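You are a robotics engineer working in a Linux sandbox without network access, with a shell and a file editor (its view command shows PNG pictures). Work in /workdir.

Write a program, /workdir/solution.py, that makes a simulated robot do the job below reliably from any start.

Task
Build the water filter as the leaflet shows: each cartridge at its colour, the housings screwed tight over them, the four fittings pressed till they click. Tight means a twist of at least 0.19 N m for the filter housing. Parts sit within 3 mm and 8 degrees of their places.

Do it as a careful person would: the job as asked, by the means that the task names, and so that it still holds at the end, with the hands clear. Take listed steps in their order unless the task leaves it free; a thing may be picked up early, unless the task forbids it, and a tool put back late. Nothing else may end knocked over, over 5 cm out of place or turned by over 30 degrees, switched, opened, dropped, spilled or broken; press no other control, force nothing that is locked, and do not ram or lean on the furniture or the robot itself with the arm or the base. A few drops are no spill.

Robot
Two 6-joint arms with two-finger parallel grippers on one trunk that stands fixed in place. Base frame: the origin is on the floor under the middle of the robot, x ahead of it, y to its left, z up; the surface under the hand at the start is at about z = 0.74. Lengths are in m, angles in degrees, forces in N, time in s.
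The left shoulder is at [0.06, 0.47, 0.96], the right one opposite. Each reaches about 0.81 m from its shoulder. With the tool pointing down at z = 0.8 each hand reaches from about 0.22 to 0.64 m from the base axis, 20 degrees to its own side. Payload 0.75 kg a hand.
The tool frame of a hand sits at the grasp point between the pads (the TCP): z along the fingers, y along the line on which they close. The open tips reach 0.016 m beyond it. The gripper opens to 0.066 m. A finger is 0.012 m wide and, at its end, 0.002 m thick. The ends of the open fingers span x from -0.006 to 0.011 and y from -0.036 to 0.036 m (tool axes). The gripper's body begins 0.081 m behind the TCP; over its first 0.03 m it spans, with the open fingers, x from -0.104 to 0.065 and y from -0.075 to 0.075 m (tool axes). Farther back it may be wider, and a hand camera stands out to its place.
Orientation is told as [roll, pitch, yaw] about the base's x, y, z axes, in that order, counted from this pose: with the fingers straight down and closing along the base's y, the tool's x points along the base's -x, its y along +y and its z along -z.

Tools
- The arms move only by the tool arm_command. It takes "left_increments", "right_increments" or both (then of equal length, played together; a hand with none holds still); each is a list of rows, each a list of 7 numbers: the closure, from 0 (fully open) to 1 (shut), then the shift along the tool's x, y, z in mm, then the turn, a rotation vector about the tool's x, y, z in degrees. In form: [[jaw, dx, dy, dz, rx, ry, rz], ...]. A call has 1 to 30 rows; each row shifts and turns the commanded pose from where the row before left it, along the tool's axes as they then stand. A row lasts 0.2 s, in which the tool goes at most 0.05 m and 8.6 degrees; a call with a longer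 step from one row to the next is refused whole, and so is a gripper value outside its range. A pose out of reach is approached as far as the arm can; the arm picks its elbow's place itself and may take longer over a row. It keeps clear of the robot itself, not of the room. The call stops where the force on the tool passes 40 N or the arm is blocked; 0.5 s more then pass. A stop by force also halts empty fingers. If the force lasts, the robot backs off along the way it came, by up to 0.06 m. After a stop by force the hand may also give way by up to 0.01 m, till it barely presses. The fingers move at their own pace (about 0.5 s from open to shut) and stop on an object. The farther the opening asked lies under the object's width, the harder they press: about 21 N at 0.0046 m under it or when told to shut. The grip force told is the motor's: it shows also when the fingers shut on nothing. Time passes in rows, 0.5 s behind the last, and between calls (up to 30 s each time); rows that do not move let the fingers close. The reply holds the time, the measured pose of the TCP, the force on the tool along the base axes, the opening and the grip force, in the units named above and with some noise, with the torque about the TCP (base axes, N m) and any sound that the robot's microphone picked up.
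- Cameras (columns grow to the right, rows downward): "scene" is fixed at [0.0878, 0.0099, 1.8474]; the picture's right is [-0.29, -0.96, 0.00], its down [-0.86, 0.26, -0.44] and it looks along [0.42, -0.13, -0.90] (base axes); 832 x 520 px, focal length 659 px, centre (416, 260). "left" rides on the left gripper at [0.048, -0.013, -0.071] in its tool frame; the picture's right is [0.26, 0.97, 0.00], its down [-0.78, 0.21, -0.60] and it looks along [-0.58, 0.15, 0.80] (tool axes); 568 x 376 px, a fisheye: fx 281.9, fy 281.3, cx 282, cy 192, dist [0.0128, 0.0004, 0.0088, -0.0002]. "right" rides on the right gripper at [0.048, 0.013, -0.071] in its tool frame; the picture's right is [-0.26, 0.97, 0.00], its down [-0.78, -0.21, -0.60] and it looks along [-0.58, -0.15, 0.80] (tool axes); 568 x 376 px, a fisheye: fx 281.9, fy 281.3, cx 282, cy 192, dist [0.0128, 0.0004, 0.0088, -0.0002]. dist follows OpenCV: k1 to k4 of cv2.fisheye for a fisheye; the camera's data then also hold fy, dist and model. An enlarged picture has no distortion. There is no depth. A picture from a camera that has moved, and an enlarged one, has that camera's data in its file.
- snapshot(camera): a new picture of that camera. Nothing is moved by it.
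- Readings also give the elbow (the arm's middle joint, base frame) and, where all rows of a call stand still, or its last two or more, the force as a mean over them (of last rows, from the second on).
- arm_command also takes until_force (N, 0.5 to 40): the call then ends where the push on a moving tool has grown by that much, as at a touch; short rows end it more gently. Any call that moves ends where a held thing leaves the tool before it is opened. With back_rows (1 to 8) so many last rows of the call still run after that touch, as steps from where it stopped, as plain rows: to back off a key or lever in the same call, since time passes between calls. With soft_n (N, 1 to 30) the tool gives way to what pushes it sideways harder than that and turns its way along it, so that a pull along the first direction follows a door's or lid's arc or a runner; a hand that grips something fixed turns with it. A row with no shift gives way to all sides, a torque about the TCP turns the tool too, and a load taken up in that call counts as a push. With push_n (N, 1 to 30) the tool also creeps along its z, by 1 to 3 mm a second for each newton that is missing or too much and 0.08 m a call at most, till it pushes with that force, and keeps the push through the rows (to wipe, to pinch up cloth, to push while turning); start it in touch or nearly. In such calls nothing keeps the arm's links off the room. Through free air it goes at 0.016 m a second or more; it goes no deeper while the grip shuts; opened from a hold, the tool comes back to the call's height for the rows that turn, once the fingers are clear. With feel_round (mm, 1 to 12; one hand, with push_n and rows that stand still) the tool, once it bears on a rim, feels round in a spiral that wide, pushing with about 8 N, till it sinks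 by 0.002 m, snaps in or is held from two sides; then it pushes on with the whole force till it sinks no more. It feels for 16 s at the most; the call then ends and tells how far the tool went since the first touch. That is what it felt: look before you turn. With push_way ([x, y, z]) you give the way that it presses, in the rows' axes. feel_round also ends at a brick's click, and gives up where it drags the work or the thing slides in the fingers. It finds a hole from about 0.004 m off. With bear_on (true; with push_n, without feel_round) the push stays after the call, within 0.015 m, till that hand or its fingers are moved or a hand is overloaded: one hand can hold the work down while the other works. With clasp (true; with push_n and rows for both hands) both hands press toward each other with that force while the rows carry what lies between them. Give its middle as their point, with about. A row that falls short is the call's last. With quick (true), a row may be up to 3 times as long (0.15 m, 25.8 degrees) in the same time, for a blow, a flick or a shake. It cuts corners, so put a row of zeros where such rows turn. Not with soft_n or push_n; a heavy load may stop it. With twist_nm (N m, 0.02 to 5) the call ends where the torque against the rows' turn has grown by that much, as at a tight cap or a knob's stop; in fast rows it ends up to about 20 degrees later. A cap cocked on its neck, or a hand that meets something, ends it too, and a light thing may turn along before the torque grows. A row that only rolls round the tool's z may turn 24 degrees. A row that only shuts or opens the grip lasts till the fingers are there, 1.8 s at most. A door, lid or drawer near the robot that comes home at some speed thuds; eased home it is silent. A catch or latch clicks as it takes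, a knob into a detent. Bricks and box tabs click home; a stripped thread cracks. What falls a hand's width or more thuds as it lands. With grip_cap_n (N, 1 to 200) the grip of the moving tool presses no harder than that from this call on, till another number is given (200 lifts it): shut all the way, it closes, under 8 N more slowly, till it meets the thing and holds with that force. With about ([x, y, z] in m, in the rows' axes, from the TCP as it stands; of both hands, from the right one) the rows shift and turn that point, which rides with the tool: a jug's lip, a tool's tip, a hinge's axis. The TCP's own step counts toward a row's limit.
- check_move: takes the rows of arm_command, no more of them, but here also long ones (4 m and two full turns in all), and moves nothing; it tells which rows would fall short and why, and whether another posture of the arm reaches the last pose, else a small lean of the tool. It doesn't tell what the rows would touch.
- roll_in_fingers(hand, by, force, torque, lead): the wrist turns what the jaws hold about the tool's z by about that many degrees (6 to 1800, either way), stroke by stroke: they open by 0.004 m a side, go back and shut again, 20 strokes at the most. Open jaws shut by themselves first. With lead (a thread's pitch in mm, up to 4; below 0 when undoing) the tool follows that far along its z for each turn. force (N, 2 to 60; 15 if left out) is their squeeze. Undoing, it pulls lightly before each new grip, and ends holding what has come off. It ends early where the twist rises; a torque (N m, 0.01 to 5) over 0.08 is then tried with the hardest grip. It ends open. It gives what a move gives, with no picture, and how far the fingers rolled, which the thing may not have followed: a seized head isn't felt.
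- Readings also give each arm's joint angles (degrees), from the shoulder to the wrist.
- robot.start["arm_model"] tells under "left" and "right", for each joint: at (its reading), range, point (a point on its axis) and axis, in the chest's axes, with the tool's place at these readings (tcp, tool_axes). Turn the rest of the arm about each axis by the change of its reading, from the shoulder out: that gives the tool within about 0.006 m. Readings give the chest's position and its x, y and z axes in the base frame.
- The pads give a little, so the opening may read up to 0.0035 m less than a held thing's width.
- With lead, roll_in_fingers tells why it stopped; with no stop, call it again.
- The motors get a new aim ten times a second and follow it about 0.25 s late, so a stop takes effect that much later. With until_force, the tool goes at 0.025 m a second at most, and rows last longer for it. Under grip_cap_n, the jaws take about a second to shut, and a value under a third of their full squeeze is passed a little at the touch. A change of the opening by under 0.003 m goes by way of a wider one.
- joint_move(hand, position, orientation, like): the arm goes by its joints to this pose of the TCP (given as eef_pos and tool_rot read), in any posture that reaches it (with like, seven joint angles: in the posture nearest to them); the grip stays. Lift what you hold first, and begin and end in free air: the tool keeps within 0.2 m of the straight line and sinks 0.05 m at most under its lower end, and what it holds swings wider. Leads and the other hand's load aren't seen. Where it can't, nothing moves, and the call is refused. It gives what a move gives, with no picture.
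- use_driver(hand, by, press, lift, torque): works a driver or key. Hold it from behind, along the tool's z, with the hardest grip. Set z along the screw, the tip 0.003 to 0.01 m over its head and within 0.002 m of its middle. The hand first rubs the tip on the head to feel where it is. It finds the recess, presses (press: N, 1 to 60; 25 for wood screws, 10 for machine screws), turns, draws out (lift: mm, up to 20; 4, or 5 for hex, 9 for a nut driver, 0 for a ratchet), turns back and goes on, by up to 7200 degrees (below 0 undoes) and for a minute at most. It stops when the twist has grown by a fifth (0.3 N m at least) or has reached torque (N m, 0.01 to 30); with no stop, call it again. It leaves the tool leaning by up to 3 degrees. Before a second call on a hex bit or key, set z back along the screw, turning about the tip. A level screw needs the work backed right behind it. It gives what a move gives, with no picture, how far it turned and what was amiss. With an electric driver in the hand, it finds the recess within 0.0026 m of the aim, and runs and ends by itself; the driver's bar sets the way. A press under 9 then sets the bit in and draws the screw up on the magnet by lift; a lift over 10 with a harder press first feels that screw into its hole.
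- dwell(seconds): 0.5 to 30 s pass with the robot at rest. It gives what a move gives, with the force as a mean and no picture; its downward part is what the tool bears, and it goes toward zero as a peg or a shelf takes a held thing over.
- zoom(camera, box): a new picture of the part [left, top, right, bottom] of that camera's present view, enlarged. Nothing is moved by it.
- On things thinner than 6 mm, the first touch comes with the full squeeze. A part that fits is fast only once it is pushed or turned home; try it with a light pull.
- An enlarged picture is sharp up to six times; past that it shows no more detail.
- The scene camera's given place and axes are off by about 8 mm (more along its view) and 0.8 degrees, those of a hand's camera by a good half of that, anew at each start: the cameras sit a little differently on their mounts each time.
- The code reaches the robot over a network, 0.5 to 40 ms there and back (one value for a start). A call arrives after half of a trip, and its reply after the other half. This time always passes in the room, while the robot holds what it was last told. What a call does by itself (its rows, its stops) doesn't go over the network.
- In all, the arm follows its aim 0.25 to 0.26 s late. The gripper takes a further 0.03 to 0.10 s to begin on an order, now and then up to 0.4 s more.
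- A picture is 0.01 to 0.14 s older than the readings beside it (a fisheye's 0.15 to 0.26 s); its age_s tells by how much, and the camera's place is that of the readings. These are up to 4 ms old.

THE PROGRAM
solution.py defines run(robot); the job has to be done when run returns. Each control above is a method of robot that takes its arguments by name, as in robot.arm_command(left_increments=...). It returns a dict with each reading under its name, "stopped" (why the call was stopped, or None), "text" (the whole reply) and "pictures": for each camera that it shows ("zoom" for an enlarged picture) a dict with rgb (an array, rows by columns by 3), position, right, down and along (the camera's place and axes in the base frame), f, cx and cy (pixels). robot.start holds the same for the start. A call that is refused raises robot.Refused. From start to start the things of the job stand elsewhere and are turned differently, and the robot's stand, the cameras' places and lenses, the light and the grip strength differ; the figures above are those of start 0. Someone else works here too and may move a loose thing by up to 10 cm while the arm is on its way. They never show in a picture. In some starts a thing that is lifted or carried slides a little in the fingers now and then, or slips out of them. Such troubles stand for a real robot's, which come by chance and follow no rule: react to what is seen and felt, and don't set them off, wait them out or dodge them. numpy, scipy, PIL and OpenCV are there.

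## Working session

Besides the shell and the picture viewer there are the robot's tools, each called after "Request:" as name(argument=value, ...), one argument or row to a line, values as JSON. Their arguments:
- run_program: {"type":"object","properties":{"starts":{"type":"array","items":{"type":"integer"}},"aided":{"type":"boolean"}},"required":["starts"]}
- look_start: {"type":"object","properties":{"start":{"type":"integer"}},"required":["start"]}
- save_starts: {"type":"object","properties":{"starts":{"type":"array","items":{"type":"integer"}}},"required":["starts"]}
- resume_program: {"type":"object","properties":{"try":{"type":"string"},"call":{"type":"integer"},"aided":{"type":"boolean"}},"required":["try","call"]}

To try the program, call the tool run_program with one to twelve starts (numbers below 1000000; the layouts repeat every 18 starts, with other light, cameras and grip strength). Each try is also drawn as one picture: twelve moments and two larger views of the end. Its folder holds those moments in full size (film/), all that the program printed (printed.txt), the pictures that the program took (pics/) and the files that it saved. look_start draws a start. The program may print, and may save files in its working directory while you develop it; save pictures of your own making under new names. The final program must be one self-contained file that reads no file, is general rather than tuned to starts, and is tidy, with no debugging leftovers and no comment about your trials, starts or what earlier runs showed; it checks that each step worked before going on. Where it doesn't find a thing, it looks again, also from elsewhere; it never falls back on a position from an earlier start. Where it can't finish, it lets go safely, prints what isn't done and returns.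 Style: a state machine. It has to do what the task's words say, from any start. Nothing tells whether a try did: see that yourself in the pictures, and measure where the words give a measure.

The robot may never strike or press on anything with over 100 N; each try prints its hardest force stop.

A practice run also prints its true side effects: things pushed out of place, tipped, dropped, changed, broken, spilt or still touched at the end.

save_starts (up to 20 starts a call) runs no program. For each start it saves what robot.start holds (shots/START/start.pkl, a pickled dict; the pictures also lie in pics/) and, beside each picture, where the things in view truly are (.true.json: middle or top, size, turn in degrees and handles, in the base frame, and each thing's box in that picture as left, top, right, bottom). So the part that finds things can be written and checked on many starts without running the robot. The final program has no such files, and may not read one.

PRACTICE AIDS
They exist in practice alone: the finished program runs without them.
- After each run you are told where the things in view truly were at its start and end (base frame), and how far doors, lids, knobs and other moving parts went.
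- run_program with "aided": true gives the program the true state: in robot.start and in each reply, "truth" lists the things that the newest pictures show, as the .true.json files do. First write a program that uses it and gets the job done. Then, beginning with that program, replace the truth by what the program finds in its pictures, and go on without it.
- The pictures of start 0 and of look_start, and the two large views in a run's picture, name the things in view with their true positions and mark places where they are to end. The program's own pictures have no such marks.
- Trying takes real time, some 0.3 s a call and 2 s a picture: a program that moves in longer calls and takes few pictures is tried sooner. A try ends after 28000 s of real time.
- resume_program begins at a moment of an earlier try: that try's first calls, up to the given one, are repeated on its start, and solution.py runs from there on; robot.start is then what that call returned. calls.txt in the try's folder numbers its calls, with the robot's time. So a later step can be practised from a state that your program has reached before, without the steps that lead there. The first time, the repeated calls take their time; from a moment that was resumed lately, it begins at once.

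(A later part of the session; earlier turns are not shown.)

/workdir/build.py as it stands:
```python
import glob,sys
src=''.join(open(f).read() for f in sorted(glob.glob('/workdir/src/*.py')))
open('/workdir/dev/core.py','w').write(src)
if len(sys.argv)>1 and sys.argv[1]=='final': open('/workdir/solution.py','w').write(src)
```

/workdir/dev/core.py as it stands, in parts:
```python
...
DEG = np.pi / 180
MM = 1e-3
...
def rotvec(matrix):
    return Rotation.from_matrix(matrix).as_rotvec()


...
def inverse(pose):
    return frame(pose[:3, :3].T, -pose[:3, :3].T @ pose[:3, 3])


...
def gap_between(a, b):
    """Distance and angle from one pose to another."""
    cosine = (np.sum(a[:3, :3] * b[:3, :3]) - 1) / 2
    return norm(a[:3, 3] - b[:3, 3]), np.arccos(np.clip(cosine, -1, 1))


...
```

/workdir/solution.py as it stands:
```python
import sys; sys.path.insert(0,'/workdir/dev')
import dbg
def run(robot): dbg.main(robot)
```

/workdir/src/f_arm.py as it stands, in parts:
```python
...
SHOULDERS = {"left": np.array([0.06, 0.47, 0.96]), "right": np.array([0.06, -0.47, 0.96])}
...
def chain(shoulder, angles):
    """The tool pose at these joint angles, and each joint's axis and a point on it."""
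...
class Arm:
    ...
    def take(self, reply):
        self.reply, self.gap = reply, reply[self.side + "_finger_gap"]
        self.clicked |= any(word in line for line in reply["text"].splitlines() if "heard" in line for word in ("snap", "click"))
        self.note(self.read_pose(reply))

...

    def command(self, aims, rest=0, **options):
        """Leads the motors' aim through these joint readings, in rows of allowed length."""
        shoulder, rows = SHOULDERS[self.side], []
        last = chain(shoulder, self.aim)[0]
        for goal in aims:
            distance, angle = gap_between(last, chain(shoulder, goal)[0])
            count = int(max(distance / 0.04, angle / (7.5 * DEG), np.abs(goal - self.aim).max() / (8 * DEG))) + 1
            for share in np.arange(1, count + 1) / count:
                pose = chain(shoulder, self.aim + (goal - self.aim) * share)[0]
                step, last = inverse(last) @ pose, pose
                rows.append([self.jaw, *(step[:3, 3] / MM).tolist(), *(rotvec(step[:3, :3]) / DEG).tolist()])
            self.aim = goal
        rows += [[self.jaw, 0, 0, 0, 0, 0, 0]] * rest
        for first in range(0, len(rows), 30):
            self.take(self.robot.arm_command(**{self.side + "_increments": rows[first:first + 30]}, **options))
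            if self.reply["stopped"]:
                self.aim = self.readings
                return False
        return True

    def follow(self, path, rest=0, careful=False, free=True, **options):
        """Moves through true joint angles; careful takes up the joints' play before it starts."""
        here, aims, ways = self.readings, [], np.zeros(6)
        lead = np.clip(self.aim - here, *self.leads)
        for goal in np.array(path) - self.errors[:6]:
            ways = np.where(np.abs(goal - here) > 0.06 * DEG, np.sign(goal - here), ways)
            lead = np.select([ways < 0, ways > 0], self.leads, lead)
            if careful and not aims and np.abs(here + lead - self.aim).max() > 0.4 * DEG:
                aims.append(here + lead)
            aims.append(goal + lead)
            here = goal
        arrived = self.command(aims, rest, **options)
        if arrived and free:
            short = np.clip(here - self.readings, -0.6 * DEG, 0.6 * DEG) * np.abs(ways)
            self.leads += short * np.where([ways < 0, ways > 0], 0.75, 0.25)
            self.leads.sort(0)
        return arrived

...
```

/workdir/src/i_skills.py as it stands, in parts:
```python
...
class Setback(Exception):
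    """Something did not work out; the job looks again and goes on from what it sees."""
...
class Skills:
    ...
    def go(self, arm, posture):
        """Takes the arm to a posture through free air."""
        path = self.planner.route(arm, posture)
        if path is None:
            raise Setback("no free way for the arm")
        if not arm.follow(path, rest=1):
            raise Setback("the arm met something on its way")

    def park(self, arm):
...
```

```bash
cd /workdir; python3 - <<'EOF'
def sub(f,a,b):
    s=open(f).read(); assert s.count(a)==1,(f,a,s.count(a)); open(f,'w').write(s.replace(a,b))
s=open('src/f_arm.py').read()
a=s.index('    def command(self'); b=s.index('    def follow(self')
s=s[:a]+'''    def command(self, aims, rest=0, **options):
        """Leads the motors' aim through these joint readings, in rows of allowed length."""
        stations = [self.aim]
        for goal in aims:
            samples = [chain(self.shoulder, angles)[0] for angles in np.linspace(stations[-1], goal, 7)]
            strides = [np.max(np.divide(gap_between(a, b), (0.042, 7.8 * DEG))) for a, b in zip(samples, samples[1:])]
            count = int(max(6 * max(strides), np.abs(goal - stations[-1]).max() / (8 * DEG))) + 1
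            stations += list(np.linspace(stations[-1], goal, count + 1)[1:])
        stations += stations[-1:] * rest
        poses = [chain(SHOULDERS[self.side], angles)[0] for angles in stations]
        steps = [inverse(a) @ b for a, b in zip(poses, poses[1:])]
        rows = [[self.jaw, *np.round([*step[:3, 3] / MM, *rotvec(step[:3, :3]) / DEG], 6).tolist()] for step in steps]
        for first in range(0, len(rows), 30):
            self.take(self.robot.arm_command(**{self.side + "_increments": rows[first:first + 30]}, **options))
            self.aim = self.readings if self.reply["stopped"] else stations[min(first + 30, len(rows))]
            if self.reply["stopped"]:
                return False
        return True

'''+s[b:]
open('src/f_arm.py','w').write(s)
EOF
python3 build.py; head -c 5000 runs/016_start10/log.txt | cut -c1-170; grep -n '!!' runs/016_start10/log.txt | cut -c1-200
```

```text
[0 t0] LOOK_ROUND 
[1 t5]    go right [-72 -18 102   0  96   0] err [ 0.7  0.7 -3.6] [ 1.1 -0.8 -0. ]
[1 t5] Setback: row 1 steps farther than a row can; nothing moved.
[1 t5] CHOOSE 
[1 t5] LOOK_ROUND 
[2 t6]    go left [ 72 -18 102   0  96   0] err [ 213.1 -722.9 -121.1] [  0.4   0.8 -72.1]
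[6 t6]     see#1 board True sup 0.94 n 588 st 0.7 [  8.  -28.4  -0.1] [-0.3  0.2  0.1]
[6 t6]     see#2 filter base True sup 0.93 n 190 st 0.6 [ 0.2 -4.1  1. ] [-0.2 -0.1  2.3]
[6 t6]     see#3 leaflet True sup 0.94 n 354 st 2.5 [ 2.9 -1.4 -1.8] [ 1.2  2.2 -0.2]
[7 t6]     see#4 fine cartridge True sup 0.83 n 316 st 1.5 [ 4.9 -2.7  0.2] [ 0.5  0.2 -0. ]
[8 t6]     see#5 carbon cartridge True sup 0.69 n 343 st 1.7 [-3.7 -2.5  0.1] [ 0.4 -0.9 -0. ]
[9 t6]     see#6 sediment cartridge True sup 0.57 n 301 st 1.0 [-2.2  0.5 -4.5] [-0.1 -1.6  4.3]
[12 t6]     see#7 housing True sup 0.70 n 514 st 3.2 [-0.5 -4.8  1.2] [ 0.  -0.1 -0. ]
[14 t6]     see#8 housing True sup 0.71 n 536 st 3.6 [-4.8 -0.9  1.1] [-0.4 -0.3 -0. ]
[15 t6]     see#9 housing True sup 0.69 n 514 st 3.5 [-3.4  1.2  1.3] [-0.6 -0.7 -0. ]
[16 t6]     see#10 vent stopper True sup 0.62 n 86 st 0.6 [-0.4 -0.8 -0. ] [ 1.   2.8 -1.8]
[17 t6]     see#11 tap knob True sup 0.94 n 87 st 0.4 [ 0.1 -0.1  0.8] [-1.6 -1.7 -1.1]
[18 t6]     see#12 spout False sup 0.47 n 277 st 1.1 [ 1.9 -1.8 -0.2] [0.7 5.1 7.3]
[18 t6] CHOOSE 
[19 t6] PICK sediment cartridge right w39 34>58 filter base c0.7
[20 t28]    go left [ 72 -18 102   0  96   0] err [ 212.5 -720.8 -137.1] [  1.1   2.1 -72. ]
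[20 t28] Setback: row 10 steps farther than a row can; nothing moved.
[20 t28] CHOOSE 
[21 t28] PICK sediment cartridge right w39 34>58 filter base c0.7
[22 t29]    go left [ 72 -18 102   0  96   0] err [ 211.8 -718.9 -137.5] [  1.6   1.8 -72.1]
[23 t30]    go right [28 47 45 15 97 59] err [-360.1 -540.   171.5] [-13.  -11.9 -42. ]
[24 t30]     see#13 fingers True sup 0.97 n 306 st 1.3 [-2.6  2.4  2.4] [ 0. -0. -0.]
[25 t30]     see filter base None
[26 t35]    go right [ 46  38  61 -17  86 -72] err [-325.2 -516.1  155.9] [-13.3 -12.4 -41.6]
[27 t35]     see#14 fingers True sup 0.91 n 303 st 0.5 [ 0.  -0.1 -0. ] [-0.  0.  0.]
[28 t35]     see#15 filter base True sup 0.92 n 177 st 1.6 [ -5.6 -20.8 -24. ] [-1.8  1.7 -0.9]
[29 t37]    go right [  39    7  119  -16   20 -158] err [-280.2 -469.2  169.9] [   8.9   -2.8 -105.3]
[30 t37]     see#16 fingers True sup 0.90 n 303 st 0.4 [-0. -0.  0.] [-0.  0. -0.]
[31 t37]     see#17 filter base True sup 0.82 n 154 st 1.1 [0.9 2.4 3.1] [ 0.3 -0.2  0. ]
[32 t40]    go right [ 63   5 148 -65  37 -62] err [-151.1 -227.2  176.1] [ 14.7   3.7 -96.6]
[33 t40]     see#18 sediment cartridge False sup 0.46 n 307 st 6.7 [-5.3  7.8 -0.9] [ -2.6 -24.4   0.2]
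[33 t40]     see#19 sediment cartridge False sup 0.25 n 292 st 3.8 [  1.1 -10.6 -16.7] [  3.5 -17.2  -9.1]
[33 t40] Setback: the sediment cartridge is not where it was.
[33 t40] CHOOSE 
[34 t40] LOOK_ROUND 
[34 t40] Setback: row 1 steps farther than a row can; nothing moved.
[34 t40] CHOOSE 
[35 t40] LOOK_ROUND 
[36 t42]    go right [-72 -18 102   0  96   0] err [-22.7 197.3 -99.3] [ -0.2  29.8 153.9]
[37 t43]    go left [ 72 -18 102   0  96   0] err [ 210.7 -718.7 -137.7] [  1.4   1.  -72.2]
[42 t43]     see#20 sediment cartridge True sup 0.53 n 301 st 0.4 [ 1.9 -1.8 -0.4] [-0.1 -1.4  4.4]
[44 t43]     see#21 spout False sup 0.50 n 277 st 1.1 [2.1 3.4 0.1] [-2.9 -3.9  6.9]
[44 t43] CHOOSE 
[45 t43] PICK fine cartridge right w39 51>51 filter base c0.7
[46 t52]    go left [ 72 -18 102   0  96   0] err [ 210.5 -718.7 -138.2] [  1.2   0.2 -72.3]
[46 t52] Setback: row 11 steps farther than a row can; nothing moved.
[46 t52] CHOOSE 
[47 t52] PICK fine cartridge right w39 51>51 filter base c0.7
[48 t54]    go left [ 72 -18 102   0  96   0] err [ 208.7 -717.3 -138.8] [  1.   -0.3 -72.3]
[49 t55]    go right [ 35  57  48  20  26 -24] err [-523.2 -490.4  127.3] [-66.   33.1  35.7]
[50 t55]     see fine cartridge None
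[52 t62]   !! stopped in row 26 (right hand): the force on the tool passed its limit at 40 N (the readings are from after the stop); the commanded pose is now the measure
[52 t62]    line z 0.8681 err [-359.7 -158.3 -102.2] [-36.9  19.6  24.6] F [0.0, 0.6, 1.6]
[54 t70]    line z 0.8411 err [ -3.3   4.5 -18.9] [ 0.7  2.2 -1.1] F [-7.3, -5.5, 2.2]
[55 t70]     see#22 fine cartridge True sup 0.52 n 247 st 2.9 [-2.3 12.5  1.8] [-0.2 -0.7  0.2]
[56 t72]    line z 0.8411 err [-13.2  21.4  -4.5] [1.4 1.2 0.5] F [1.6, 0.7, -2.6]
[57 t74]    line z 0.8231 err [ -2.6  -1.9 -22.3] [ 0.9  2.2 -1.8] F [2.1, 1.7, 2.1]
[58 t75]    line z 0.8231 err [ 0.8  0.2 -7.4] [ 0.6  1.1 -0.7] F [0.6, 0.8, -3.6]
[59 t76]    line z 0.8231 err [-12.5  14.8  -9.7] [0.1 0.5 1. ] F [11.4, 7.9, -5.4]
[60 t76]    grip 0.0528 gap 0.0528 0.0 F [11.0, 7.0, -4.4]
[61 t78]    line z 0.8589 err [1.3 1.7 2.2] [ 0.8  0.1 -0.7] F [2.6, 1.9, -4.1]
[61 t78] Setback: the fingers did not get round the fine cartridge.
[61 t78] CHOOSE 
[62 t78] PICK fine
57:[52 t62]   !! stopped in row 26 (right hand): the force on the tool passed its limit at 40 N (the readings are from after the stop); the commanded pose is now the measured one
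```

```bash
cd /workdir; python3 - <<'EOF'
def sub(f,a,b):
    s=open(f).read(); assert s.count(a)==1,(f,a,s.count(a)); open(f,'w').write(s.replace(a,b))
sub('src/i_skills.py','''            raise Setback("the arm met something on its way")
''','''            raise Setback("the arm was stopped on its way")
        if np.abs(arm.angles - posture).max() > 8 * DEG:
            arm.command([], rest=5)
            if np.abs(arm.angles - posture).max() > 8 * DEG:
                arm.aim = arm.readings
                raise Setback("the arm did not arrive")
''')
EOF
python3 build.py
```

```text
(no output)
```

Request:
run_program(
  starts=[15,10],
)

```text
start 15: the program ran to its end; ended at 1279 s after 696 calls; force stops 0; side effects: none; picture: runs/017_start15/film.png
truly, at the start (base frame, m): filter base middle [0.493, -0.122, 0.777], turned -2.0 degrees; sediment cartridge middle [0.433, -0.003, 0.795], turned -112.0 degrees; carbon cartridge middle [0.477, 0.115, 0.795], turned 98.0 degrees; fine cartridge middle [0.499, 0.054, 0.795], turned -34.0 degrees; filter housing middle [0.412, -0.337, 0.804], turned -58.0 degrees; filter housing middle [0.478, -0.447, 0.804], turned -89.0 degrees; filter housing middle [0.569, -0.249, 0.804], turned 33.0 degrees; vent stopper middle [0.626, 0.045, 0.754], turned -106.0 degrees; tap knob middle [0.297, -0.465, 0.758], turned -108.0 degrees; inlet elbow middle [0.287, -0.235, 0.757], turned -126.0 degrees; spout middle [0.259, -0.1, 0.753], turned 53.0 degrees; water filter parts board middle [0.422, -0.169, 0.752], turned -89.0 degrees; red long-sleeved top middle [0.5, 0.248, 0.768], its own corners (two of the hem, then the upper outer ends) [[0.513, 0.164, 0.744], [0.469, 0.173, 0.741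], [0.427, 0.252, 0.755], [0.498, 0.308, 0.755]], the middle of its top edge [0.419, 0.269, 0.753], 15% lying open; folded teal t-shirt middle [0.373, -0.608, 0.771], turned -89.0 degrees; folded teal t-shirt middle [0.366, -0.603, 0.75], turned -91.0 degrees; yellow t-shirt middle [0.593, -0.595, 0.769], its own corners (two of the hem, then the upper outer ends) [[0.642, -0.615, 0.742], [0.576, -0.61, 0.741], [0.508, -0.615, 0.741], [0.659, -0.557, 0.741]], the middle of its top edge [0.539, -0.58, 0.762], 20% lying open
truly, at the end (base frame, m): filter base middle [0.542, -0.074, 0.777], turned -40.0 degrees; sediment cartridge middle [0.494, 0.0, 0.838], turned -165.0 degrees; carbon cartridge middle [0.56, -0.055, 0.836], turned -63.0 degrees; fine cartridge middle [0.625, -0.11, 0.834], turned -74.0 degrees; filter housing middle [0.559, -0.056, 0.836], turned 33.0 degrees; filter housing middle [0.493, 0.0, 0.839], turned -113.0 degrees; filter housing middle [0.625, -0.111, 0.834], turned -7.0 degrees; vent stopper middle [0.485, -0.075, 0.786], turned -58.0 degrees; tap knob middle [0.552, -0.129, 0.791], turned 152.0 degrees; inlet elbow middle [0.282, -0.236, 0.757], turned -126.0 degrees; spout middle [0.255, -0.101, 0.753], turned 55.0 degrees; folded teal t-shirt middle [0.373, -0.608, 0.771], turned -89.0 degrees; folded teal t-shirt middle [0.366, -0.603, 0.75], turned -91.0 degrees
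[235] Setback: the base is not where it was.
[250] Setback: the base is not where it was.
[603] Setback: the fingers did not get round the inlet elbow.
[615] Setback: the fingers did not get round the inlet elbow.
[627] Setback: the fingers did not get round the inlet elbow.
[639] Setback: the fingers did not get round the inlet elbow.
[651] Setback: the fingers did not get round the inlet elbow.
[663] Setback: the fingers did not get round the inlet elbow.
[675] Setback: the fingers did not get round the inlet elbow.
[687] Setback: the fingers did not get round the inlet elbow.
[690] Setback: the arm did not arrive.
[692] Setback: the arm did not arrive.
[694] Setback: the arm did not arrive.
[696] Setback: the arm did not arrive.
[696] Not done: the inlet elbow.
[696] Not done: the spout.
[696] END t1279 real 2937 cpu 101 xxxxxxxx..

start 10: the program ran to its end; ended at 747 s after 419 calls; force stops 3, the hardest at 47 N; side effects: none; picture: runs/017_start10/film.png
truly, at the start (base frame, m): filter base middle [0.475, -0.17, 0.778], turned -90.0 degrees; sediment cartridge middle [0.453, 0.022, 0.795], turned 92.0 degrees; carbon cartridge middle [0.543, 0.089, 0.795], turned -58.0 degrees; fine cartridge middle [0.645, -0.032, 0.786], turned 11.0 degrees; filter housing middle [0.412, -0.342, 0.804], turned 1.0 degrees; filter housing middle [0.48, -0.45, 0.804], turned -90.0 degrees; filter housing middle [0.647, -0.353, 0.795], turned -4.0 degrees; vent stopper middle [0.317, -0.048, 0.763], turned 176.0 degrees; tap knob middle [0.25, -0.122, 0.754], turned -17.0 degrees; inlet elbow middle [0.418, 0.075, 0.757], turned -88.0 degrees; spout middle [0.306, -0.302, 0.759], turned 150.0 degrees; water filter parts board middle [0.43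, -0.17, 0.752], turned -90.0 degrees; red long-sleeved top middle [0.5, 0.248, 0.768], its own corners (two of the hem, then the upper outer ends) [[0.513, 0.164, 0.744], [0.469, 0.173, 0.741], [0.427, 0.252, 0.755], [0.498, 0.308, 0.755]], the middle of its top edge [0.419, 0.269, 0.753], 15% lying open; folded teal t-shirt middle [0.373, -0.608, 0.771], turned -89.0 degrees; folded teal t-shirt middle [0.366, -0.603, 0.75], turned -91.0 degrees; yellow t-shirt middle [0.593, -0.595, 0.769], its own corners (two of the hem, then the upper outer ends) [[0.642, -0.615, 0.742], [0.576, -0.61, 0.741], [0.508, -0.615, 0.741], [0.659, -0.557, 0.741]], the middle of its top edge [0.539, -0.58, 0.762], 20% lying open
truly, at the end (base frame, m): filter base middle [0.44, -0.107, 0.778], turned -96.0 degrees; sediment cartridge middle [0.473, -0.024, 0.838], turned 73.0 degrees; carbon cartridge middle [0.464, -0.11, 0.838], turned 12.0 degrees; fine cartridge middle [0.456, -0.196, 0.838], turned 83.0 degrees; filter housing middle [0.455, -0.195, 0.839], turned -5.0 degrees; filter housing middle [0.464, -0.11, 0.839], turned -64.0 degrees; filter housing middle [0.472, -0.024, 0.839], turned 4.0 degrees; vent stopper middle [0.302, 0.015, 0.763], turned 175.0 degrees; tap knob middle [0.225, -0.119, 0.749], turned -2.0 degrees; inlet elbow middle [0.405, 0.137, 0.757], turned -89.0 degrees; spout middle [0.287, -0.239, 0.759], turned 149.0 degrees; folded teal t-shirt middle [0.373, -0.608, 0.771], turned -89.0 degrees; folded teal t-shirt middle [0.366, -0.603, 0.75], turned -91.0 degrees
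[406] Setback: the base is not where it was.
[413] Setback: no room to turn the housing.
[414] Setback: no room to turn the housing.
[415] Setback: no room to turn the housing.
[416] Setback: no room to turn the housing.
[417] Setback: no room to turn the housing.
[418] Setback: no room to turn the housing.
[419] Setback: no room to turn the housing.
[419] Not done: the housing.
[419] Not done: the vent stopper.
[419] Not done: the tap knob.
[419] Not done: the inlet elbow.
[419] Not done: the spout.
[419] END t742 real 2034 cpu 54 xxxxx.....
```

```bash
cd /workdir; grep -nE "PICK|PUT|SCREW|stroke|seated|Setback" runs/017_start15/log.txt | cut -c1-130 | head -70
```

```text
18:[22 t13] PICK sediment cartridge right w39 13>12 filter base c0.0
38:[41 t57] PUT 
54:[52 t69]   seated sediment cartridge True [-85.   25.4   9.4] tilt 0.7 yaw -14.9
56:[53 t69] PICK fine cartridge right w39 34>34 filter base c0.1
66:[62 t79] PUT 
87:[77 t94]   seated fine cartridge True [88.  25.7  9. ] tilt 0.7 yaw -0.1
89:[78 t94] PICK carbon cartridge left w39 43>43 filter base c0.4
108:[97 t129] PUT 
126:[110 t146]   seated carbon cartridge True [-0.1 24.3 10.9] tilt 0.2 yaw -119.8
128:[111 t146] PICK housing right w54 34>33 filter base c0.2
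140:[123 t170] PUT 
161:[138 t186]   seated housing True [84.7 23.2  8.6] tilt 0.1 yaw -0.0
162:[138 t186] SCREW 
163:[138 t186]   stroke ('right', 38, 115)
219:[235 t428] Setback: the base is not where it was.
225:[241 t435] SCREW 
226:[241 t435]   stroke ('right', 46, 20)
233:[250 t457] Setback: the base is not where it was.
239:[257 t465] SCREW 
240:[257 t465]   stroke ('right', 46, 40)
255:[273 t499]   seated housing True [92.5 31.7 -2. ] tilt 5.0 yaw -0.1
257:[274 t499] PICK housing right w54 34>34 filter base c0.2
267:[283 t511] PUT 
288:[298 t531]   seated housing True [ 0.5 23.6 11.5] tilt 1.1 yaw -120.4
289:[298 t531] SCREW 
290:[298 t531]   stroke ('right', 38, 105)
334:[376 t748]   seated housing True [-0.1 22.2 10.7] tilt 0.2 yaw -120.2
336:[377 t748] PICK housing right w54 24>23 filter base c0.1
348:[388 t763] PUT 
369:[403 t781]   seated housing True [-85.4  23.9   8.6] tilt 0.3 yaw 30.2
370:[403 t781] SCREW 
371:[403 t781]   stroke ('right', 30, 150)
441:[510 t1020]   seated housing True [-84.8  22.6   4.9] tilt 0.9 yaw 30.1
443:[511 t1020] PICK vent stopper left w16 51>49 filter base c2.0
457:[526 t1046] PUT 
507:[560 t1086]   seated vent stopper True [-42.2 -38.5 -10.8] tilt 0.9 yaw 89.8
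509:[561 t1086] PICK tap knob right w26 24>24 filter base c0.1
523:[575 t1110] PUT 
545:[590 t1126]   seated tap knob True [ 42.6 -34.8   3.6] tilt 0.8 yaw -61.2
547:[591 t1126] PICK inlet elbow right w34 26>64 board c3.2
559:[603 t1148] Setback: the fingers did not get round the inlet elbow.
561:[604 t1148] PICK inlet elbow right w34 26>64 board c3.2
573:[615 t1164] Setback: the fingers did not get round the inlet elbow.
575:[616 t1164] PICK inlet elbow right w34 26>64 board c3.2
587:[627 t1179] Setback: the fingers did not get round the inlet elbow.
589:[628 t1179] PICK inlet elbow right w34 26>64 board c3.2
601:[639 t1196] Setback: the fingers did not get round the inlet elbow.
603:[640 t1196] PICK inlet elbow right w34 26>64 board c3.2
615:[651 t1212] Setback: the fingers did not get round the inlet elbow.
617:[652 t1212] PICK inlet elbow right w34 26>64 board c3.3
629:[663 t1227] Setback: the fingers did not get round the inlet elbow.
631:[664 t1227] PICK inlet elbow right w34 26>64 board c3.3
643:[675 t1244] Setback: the fingers did not get round the inlet elbow.
645:[676 t1244] PICK inlet elbow right w34 26>64 board c3.3
657:[687 t1262] Setback: the fingers did not get round the inlet elbow.
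659:[690 t1271] Setback: the arm did not arrive.
661:[692 t1274] Setback: the arm did not arrive.
663:[694 t1277] Setback: the arm did not arrive.
665:[696 t1279] Setback: the arm did not arrive.
```

```bash
cd /workdir; awk '/SCREW/{n++} n==1' runs/017_start15/log.txt | cut -c1-150 | sed 's/the readings are from after.*//' | head -90
```

```text
[138 t186] SCREW 
[138 t186]   stroke ('right', 38, 115)
[139 t190]    go right [ 25  57  32  36  78 -72] err [1.5 1.1 3.7] [ 0.1 -0.1 -0.1]
[140 t190]     see#63 filter base True sup 0.92 n 137 st 1.5 [-0.5 -1.1 -0.7] [-0.1 -0.   0.3]
[142 t193]    grip 0 gap 0.055 32.5 F [-2.0, -1.4, 1.8]
[144 t200]    grip 0.066 gap 0.0661 0.1 F [-10.2, -11.2, -0.1]
[147 t208]     see#64 filter base True sup 0.83 n 156 st 4.1 [ 1.4 -3.7 -0.6] [-0.3 -0.2 -0. ]
[149 t211]    grip 0 gap 0.0551 32.6 F [2.1, 1.2, 2.5]
[151 t221]    grip 0.066 gap 0.066 0.1 F [-9.2, -10.1, 0.5]
[154 t228]     see#65 filter base True sup 0.82 n 157 st 4.4 [ 0.9 -3.5 -0.1] [-0.2 -0.1 -0.5]
[156 t232]    grip 0 gap 0.055 32.7 F [2.8, 0.1, 4.1]
[158 t241]    grip 0.066 gap 0.066 0.0 F [-9.3, -9.4, -0.9]
[161 t248]     see#66 filter base True sup 0.78 n 154 st 4.1 [-0.  -1.9 -0.2] [-0.1  0.  -0.9]
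[163 t252]    grip 0 gap 0.0554 32.7 F [0.3, -1.3, 6.8]
[165 t261]    grip 0.066 gap 0.066 0.1 F [4.5, 4.3, 1.6]
[168 t269]     see#67 filter base True sup 0.75 n 154 st 2.4 [ 0.2 -1.7 -0.4] [-0.2 -0.  -0.3]
[170 t272]    grip 0 gap 0.055 33.0 F [-3.4, -1.1, 2.6]
[172 t281]    grip 0.066 gap 0.066 0.1 F [-4.8, -4.4, 0.8]
[175 t289]     see#68 filter base True sup 0.76 n 148 st 2.2 [-0.6 -1.7  0. ] [-0.1  0.  -0.3]
[177 t292]    grip 0 gap 0.0549 33.0 F [-1.2, -0.9, 3.5]
[178 t297]   !! stopped in row 21 (right hand): the torque grew by the amount asked; the commanded pose is now the measured one
[179 t298]     turned 647 +4 got 2.7 torque 0.11
[180 t299]     turned 647 +8 got 6.8 torque 0.17
[181 t300]     turned 647 +12 got 10.6 torque 0.16
[182 t301]     turned 647 +16 got 14.7 torque 0.16
[183 t302]     turned 647 +20 got 18.4 torque 0.20
[184 t303]     turned 647 +24 got 22.3 torque 0.18
[185 t304]    grip 0.066 gap 0.0659 0.0 F [-6.8, -7.6, -0.1]
[187 t310]     see#69 filter base True sup 0.76 n 144 st 4.0 [-1.6 -3.2  0.1] [-0.2  0.1 -0.3]
[189 t313]    grip 0 gap 0.0544 32.9 F [-3.1, -2.5, 4.2]
[191 t322]    grip 0.066 gap 0.066 0.1 F [-8.9, -10.7, -0.1]
[194 t329]     see#70 filter base True sup 0.77 n 149 st 1.7 [ 0.  -1.1 -0.1] [-0.1  0.  -0.3]
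[196 t332]    grip 0 gap 0.0543 33.4 F [4.2, 0.5, 7.7]
[198 t341]    grip 0.066 gap 0.0661 0.1 F [-7.3, -7.6, 0.2]
[201 t349]     see#71 filter base True sup 0.73 n 154 st 2.4 [ 0.1 -1.1 -0.4] [-0.1 -0.  -0.5]
[203 t352]    grip 0 gap 0.0542 32.8 F [5.3, 1.2, 6.9]
[205 t359]    grip 0.066 gap 0.0661 0.0 F [-4.6, -4.9, 0.6]
[208 t366]     see#72 filter base True sup 0.76 n 148 st 2.2 [-0.5 -0.8 -0.1] [-0.1  0.  -0.5]
[210 t370]    grip 0 gap 0.0546 32.8 F [1.5, 0.2, 5.8]
[212 t379]    grip 0.066 gap 0.0661 0.1 F [-9.0, -10.0, -1.0]
[215 t386]     see#73 filter base False sup 0.08 n 133 st 0.9 [-0.8 -0.   0.2] [-0.   0.1 -0. ]
[215 t386]     see#74 filter base True sup 0.70 n 184 st 2.2 [ 8.3  6.9 -0.2] [-0.1  0.1 -5.2]
[217 t390]    grip 0 gap 0.0549 33.1 F [0.7, -0.3, 5.5]
[218 t394]   !! stopped in row 11 (right hand): the held thing left the tool; the commanded pose is now the measured one
[219 t395]     turned 1142 +4 got 4.0 torque 0.01
[220 t396]     turned 1142 +8 got 7.9 torque 0.00
[221 t398]     turned 1142 +12 got 12.3 torque -0.01
[222 t399]     turned 1142 +16 got 15.9 torque 0.04
[223 t400]     turned 1142 +20 got 20.1 torque 0.04
[224 t401]     turned 1142 +24 got 23.8 torque 0.09
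[225 t402]    grip 0.066 gap 0.0657 0.1 F [-3.7, -2.7, 2.6]
[227 t406]     see#75 filter base False sup 0.06 n 135 st 0.9 [-0.4  0.7  0.4] [0.1 0.  0. ]
[227 t406]     see#76 filter base True sup 0.70 n 202 st 5.7 [16.8 26.6 -0.4] [ 0.2  0.  12.5]
[229 t410]    grip 0 gap 0.0 25.2 F [5.9, -5.4, 13.8]
[232 t420]    grip 0.066 gap 0.0659 0.0 F [-0.7, -0.2, 0.9]
[235 t428]     see#77 filter base False sup 0.09 n 170 st 0.3 [-0.3 -0.1  0.1] [ 0.  0. -0.]
[235 t428]     see#78 filter base False sup 0.22 n 210 st 4.0 [15.1 21.  -0.5] [-0. -0.  7.]
[235 t428] Setback: the base is not where it was.
[235 t428] CHOOSE 
[235 t428] LOOK_ROUND 
[236 t435]    go right [-72 -18 102   0  96   0] err [-6.5  2.5 -6.5] [ 1.6 -1.1 -0.6]
[240 t435]     see#79 filter base True sup 0.65 n 528 st 1.2 [-1.7  2.1 -1.6] [-0.3  0.6 -0.4]
[240 t435] CHOOSE 
```

```bash
cd /workdir; f(){ awk -v k=$2 '/SCREW/{n++} n==k' runs/$1/log.txt | sed 's/; the commanded.*//; s/(the readings are.*//; s/filter base//' | grep -vE "grip 0.066|grip 0 " | awk '/CHOOSE/{exit} {print}' | cut -c1-120; }; f 017_start15 4 | tail -n 12; echo; f 017_start15 5 | tail -n 32; echo ======; for k in 1 2 3; do f 017_start10 $k | awk '!/turned/ || /\+(4|12|24) /' | tail -n 24; echo; done
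```

```text
[345 t666]     see#108  True sup 0.63 n 208 st 1.6 [-0.3 -0.2 -0.6] [ 0.   0.1 -0.2]
[351 t682]     see#109  True sup 0.63 n 202 st 1.3 [-0.4  0.2 -0.3] [0.1 0.1 0.2]
[357 t700]     see#110  True sup 0.61 n 214 st 2.1 [-0.6 -0.7 -0.8] [-0.   0.2 -0.2]
[363 t720]     see#111  True sup 0.62 n 209 st 1.9 [-0.8 -0.  -0.6] [ 0.   0.3 -0.2]
[369 t739]     see#112  True sup 0.60 n 220 st 3.2 [-0.5 -1.5 -0.2] [-0.1  0.2 -0.7]
[372 t745]   !! stopped in row 9 (right hand): the torque grew by the amount asked
[373 t746]     turned 1188 +4 got 3.1 torque 0.73
[375 t748]    line z 0.915 err [-3.  -0.5 -7.5] [-0.1  0.9 -0. ] F [-1.6, -1.2, -4.2]
[376 t748]     see#113  False sup 0.26 n 111 st 1.4 [-0.2 -1.1 -0.1] [-0.1  0.  -0.2]
[376 t748]     see#114  True sup 0.63 n 85 st 1.5 [-3.1 -2.5  0.5] [ 0.1 -0.1 -3.5]
[376 t748]     see#115 housing True sup 0.57 n 584 st 1.8 [-1.8 -1.1 -0.8] [-0.4 -0.6  0.1]
[376 t748]   seated housing True [-0.1 22.2 10.7] tilt 0.2 yaw -120.2

[434 t852]     turned 335 +20 got 19.0 torque 0.13
[435 t853]     turned 335 +24 got 23.3 torque 0.18
[439 t862]     see#127  True sup 0.92 n 131 st 1.5 [1.  0.5 0.3] [-0.  -0.1 -0.2]
[442 t866]   !! stopped in row 3 (right hand): the torque grew by the amount asked
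[443 t867]     turned 336 +4 got 3.9 torque 0.24
[444 t868]     turned 336 +8 got 8.1 torque 0.24
[445 t869]     turned 336 +12 got 12.3 torque 0.20
[446 t870]     turned 336 +16 got 16.5 torque 0.22
[447 t870]     turned 336 +20 got 20.1 torque 0.21
[448 t872]     turned 336 +24 got 24.3 torque 0.19
[451 t875]     see#128  True sup 0.83 n 150 st 2.4 [ 0.6 -0.9  0.7] [-0.1  0.  -0.4]
[459 t898]     see#129  True sup 0.84 n 145 st 0.9 [-0.5 -0.3 -0.2] [-0.1  0.1  0.1]
[467 t920]     see#130  True sup 0.89 n 136 st 1.2 [-0.5 -0.2 -0.3] [-0.1  0.1 -0.2]
[475 t946]     see#131  True sup 0.99 n 125 st 2.0 [-0.2  0.9 -0.3] [-0.   0.1 -0.4]
[483 t968]     see#132  True sup 0.99 n 125 st 1.6 [0.9 0.9 0.1] [ 0.  -0.  -0.1]
[491 t991]     see#133  False sup 0.03 n 167 st 1.3 [ 0.2 -1.2 -0.1] [-0.1 -0.   0.1]
[491 t991]     see#134  True sup 0.52 n 318 st 5.6 [  2.  -25.2   1.9] [  0.2   0.1 -12.5]
[494 t999]   !! stopped in row 14 (right hand): the held thing left the tool
[495 t1000]     turned 1139 +4 got 6.0 torque 0.12
[496 t1001]     turned 1139 +8 got 9.5 torque -0.07
[497 t1002]     turned 1139 +12 got 13.7 torque 0.08
[498 t1003]     turned 1139 +16 got 17.5 torque -0.05
[499 t1004]     turned 1139 +20 got 21.5 torque 0.07
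[500 t1005]     turned 1139 +24 got 25.9 torque -0.01
[503 t1011]     see#135  False sup 0.08 n 134 st 1.6 [-0.7  1.2  0.4] [ 0.1  0.1 -0. ]
[503 t1011]     see#136  True sup 0.68 n 233 st 4.6 [ 4.3  8.4 -2. ] [ -0.2   0.4 -12.1]
[506 t1016]   !! stopped in row 3 (right hand): the torque grew by the amount asked
[507 t1017]     turned 1139 +4 got 3.4 torque 1.11
[509 t1020]    line z 0.9254 err [-1.4 -2.  15.1] [-0.1  0.1 -1. ] F [-0.8, -1.1, -3.9]
[510 t1020]     see#137  True sup 0.99 n 80 st 1.0 [-0.3  0.4  0.1] [ 0.1  0.  -0.2]
[510 t1020]     see#138 housing True sup 0.89 n 575 st 3.6 [ 0.1 -0.8 -4.6] [-0.4  0.5 -0. ]
[510 t1020]   seated housing True [-84.8  22.6   4.9] tilt 0.9 yaw 30.1
======
[135 t167]     see#58  True sup 0.94 n 179 st 1.0 [ 0.9 -0.1 -0.2] [-0.  -0.1  0. ]
[138 t175]   !! stopped in row 12 (right hand): the torque grew by the amount asked
[139 t176]     turned 64 +4 got 2.3 torque 0.03
[141 t178]     turned 64 +12 got 10.6 torque 0.09
[144 t180]     turned 64 +24 got 22.1 torque 0.09
[147 t186]     see#59  True sup 0.98 n 167 st 1.3 [-0.1 -0.5 -0.5] [-0.1  0.   0.1]
[153 t203]     see#60  True sup 0.98 n 168 st 0.9 [ 0.6  0.1 -0.4] [ 0.  -0.   0.1]
[159 t224]     see#61  False sup 0.47 n 204 st 2.2 [ 1.2 -1.2 -0.3] [-0.1 -0.2 -0.2]
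[159 t224]     see#62  True sup 0.84 n 182 st 5.3 [-1.5 -1.  -5.8] [-0.5 -0.   0. ]
[165 t241]     see#63  False sup 0.85 n 183 st 8.5 [-1.2  0.9  3.4] [0.3 0.7 1.9]
[165 t241]     see#64  True sup 0.97 n 183 st 3.7 [-0.6  1.1  4.1] [0.4 0.3 2.3]
[171 t260]     see#65  True sup 0.93 n 175 st 5.7 [-1.8 -0.6  0.7] [0.  0.5 1.5]
[174 t271]   !! stopped in row 30 (right hand): the torque grew by the amount asked
[175 t272]     turned 882 +4 got 2.6 torque 0.16
[177 t274]     turned 882 +12 got 11.1 torque 0.14
[180 t277]     turned 882 +24 got 23.6 torque 0.22
[184 t285]     see#66  True sup 0.94 n 173 st 4.8 [-1.9  0.4 -0.1] [0.  0.3 1.2]
[190 t304]     see#67  True sup 0.95 n 173 st 2.2 [-1.7  0.3  0.5] [0.1 0.1 0.1]
[193 t316]   !! stopped in row 29 (right hand): the torque grew by the amount asked
[194 t316]     turned 1196 +4 got 1.0 torque 0.86
[196 t319]    line z 0.9223 err [-2.3 -0.4 -2. ] [-0.1  0.5  0.6] F [-0.6, -0.3, -3.3]
[197 t319]     see#68  True sup 0.88 n 88 st 5.3 [-3.   1.4  1. ] [ 0.6 -0.3 -0.9]
[197 t319]     see#69 housing True sup 0.83 n 751 st 4.8 [-0.7  2.2 -5.3] [-0.4 -0.4 -0. ]
[197 t319]   seated housing True [-86.9  22.7   4.5] tilt 0.3 yaw 120.2

[224 t350] SCREW 
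[224 t350]   stroke ('right', 0, 315)
[225 t356]    go right [  36   37   60    0   83 -158] err [-0.9  1.7  2.9] [ 0.6 -0.2 -0.1]
[226 t356]     see#81  True sup 0.80 n 357 st 2.5 [ 0.3 -0.4 -0.1] [-0.2  0.2 -0. ]
[229 t360]   !! stopped in row 3 (right hand): the torque grew by the amount asked
[230 t361]     turned 7 +4 got 4.3 torque 0.05
[232 t363]     turned 7 +12 got 12.3 torque 0.06
[235 t366]     turned 7 +24 got 24.4 torque 0.08
[238 t369]     see#82  True sup 0.86 n 322 st 3.2 [-0.   0.   0.2] [-0.1  0.2  0.8]
[246 t394]     see#83  True sup 0.80 n 356 st 3.7 [-0.7 -1.7 -0. ] [-0.2  0.2  0.6]
[254 t420]     see#84  True sup 0.84 n 347 st 0.8 [0.1 0.1 0. ] [-0.1 -0.1  0.1]
[262 t448]     see#85  True sup 0.85 n 337 st 1.0 [-0.1  0.1  0.1] [-0.1 -0.1  0.2]
[265 t456]   !! stopped in row 16 (right hand): the torque grew by the amount asked
[266 t456]     turned 1046 +4 got 2.4 torque 0.32
[268 t458]     turned 1046 +12 got 10.4 torque 0.36
[271 t462]    line z 0.9155 err [ -1.8  -1.2 -10.8] [-0.6  0.7  0. ] F [-0.4, 0.8, -3.2]
[272 t462]     see#86  True sup 0.97 n 98 st 4.7 [-0.1  0.7 -0. ] [ 0.2  0.1 -1.3]
[272 t462]     see#87 housing True sup 0.79 n 705 st 4.9 [ 0.6 -0.9 -5.4] [-0.1  0.   0. ]
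[272 t462]   seated housing True [ 1.1 23.4  5. ] tilt 0.3 yaw 119.9

[357 t634]     turned 1392 +24 got 23.6 torque 0.11
[360 t642]     see#106  False sup 0.01 n 210 st 0.4 [-0.2 -0.3  0. ] [-0.  0. -0.]
[360 t642]     see#107  True sup 0.54 n 286 st 4.4 [-18.6 -27.5  -0.2] [-0.  -0.1 -4.1]
[363 t648]   !! stopped in row 14 (right hand): the held thing left the tool
[364 t649]     turned 1468 +4 got 4.2 torque 0.10
[366 t651]     turned 1468 +12 got 12.2 torque 0.07
[369 t654]     turned 1468 +24 got 24.1 torque 0.03
[372 t659]     see#108  False sup 0.02 n 241 st 1.1 [ 1.1 -0.1 -0. ] [-0.  -0.1  0. ]
[372 t659]     see#109  True sup 0.79 n 182 st 2.6 [-6.6 19.1 -0.4] [-0.1 -0.3 -1.4]
[375 t667]   !! stopped in row 15 (right hand): the held thing left the tool
[376 t668]     turned 1560 +4 got 3.9 torque -0.03
[378 t670]     turned 1560 +12 got 11.9 torque 0.08
[381 t672]     turned 1560 +24 got 23.9 torque 0.05
[384 t678]     see#110  True sup 0.51 n 211 st 5.2 [-2.6  0.4  0.8] [ 0.1  0.5 -1.1]
[386 t681]   !! stopped in row 1 (right hand): the force on the tool passed its limit at 40 N 
[388 t690]   !! stopped in row 5 (right hand): the force on the tool passed its limit at 47 N 
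[389 t690]     turned 1780 +4 got 4.3 torque 0.02
[391 t692]     turned 1780 +12 got 12.0 torque 0.08
[394 t695]     turned 1780 +24 got 23.9 torque 0.08
[398 t705]     see#111  True sup 0.55 n 211 st 5.0 [-3.4  0.3 -0.4] [-0.1  0.2 -0.8]
[399 t707]   !! stopped in row 5 (right hand): the force on the tool passed its limit at 43 N 
[406 t733]     see#112  False sup 0.44 n 219 st 2.5 [-0.3 -0.2 -0.8] [-0.1  0.3  0.2]
[406 t733]     see#113  False sup 0.65 n 181 st 6.5 [ 3.5 49.2 -1.1] [0.1 0.4 0.2]
[406 t733] Setback: the base is not where it was.
```

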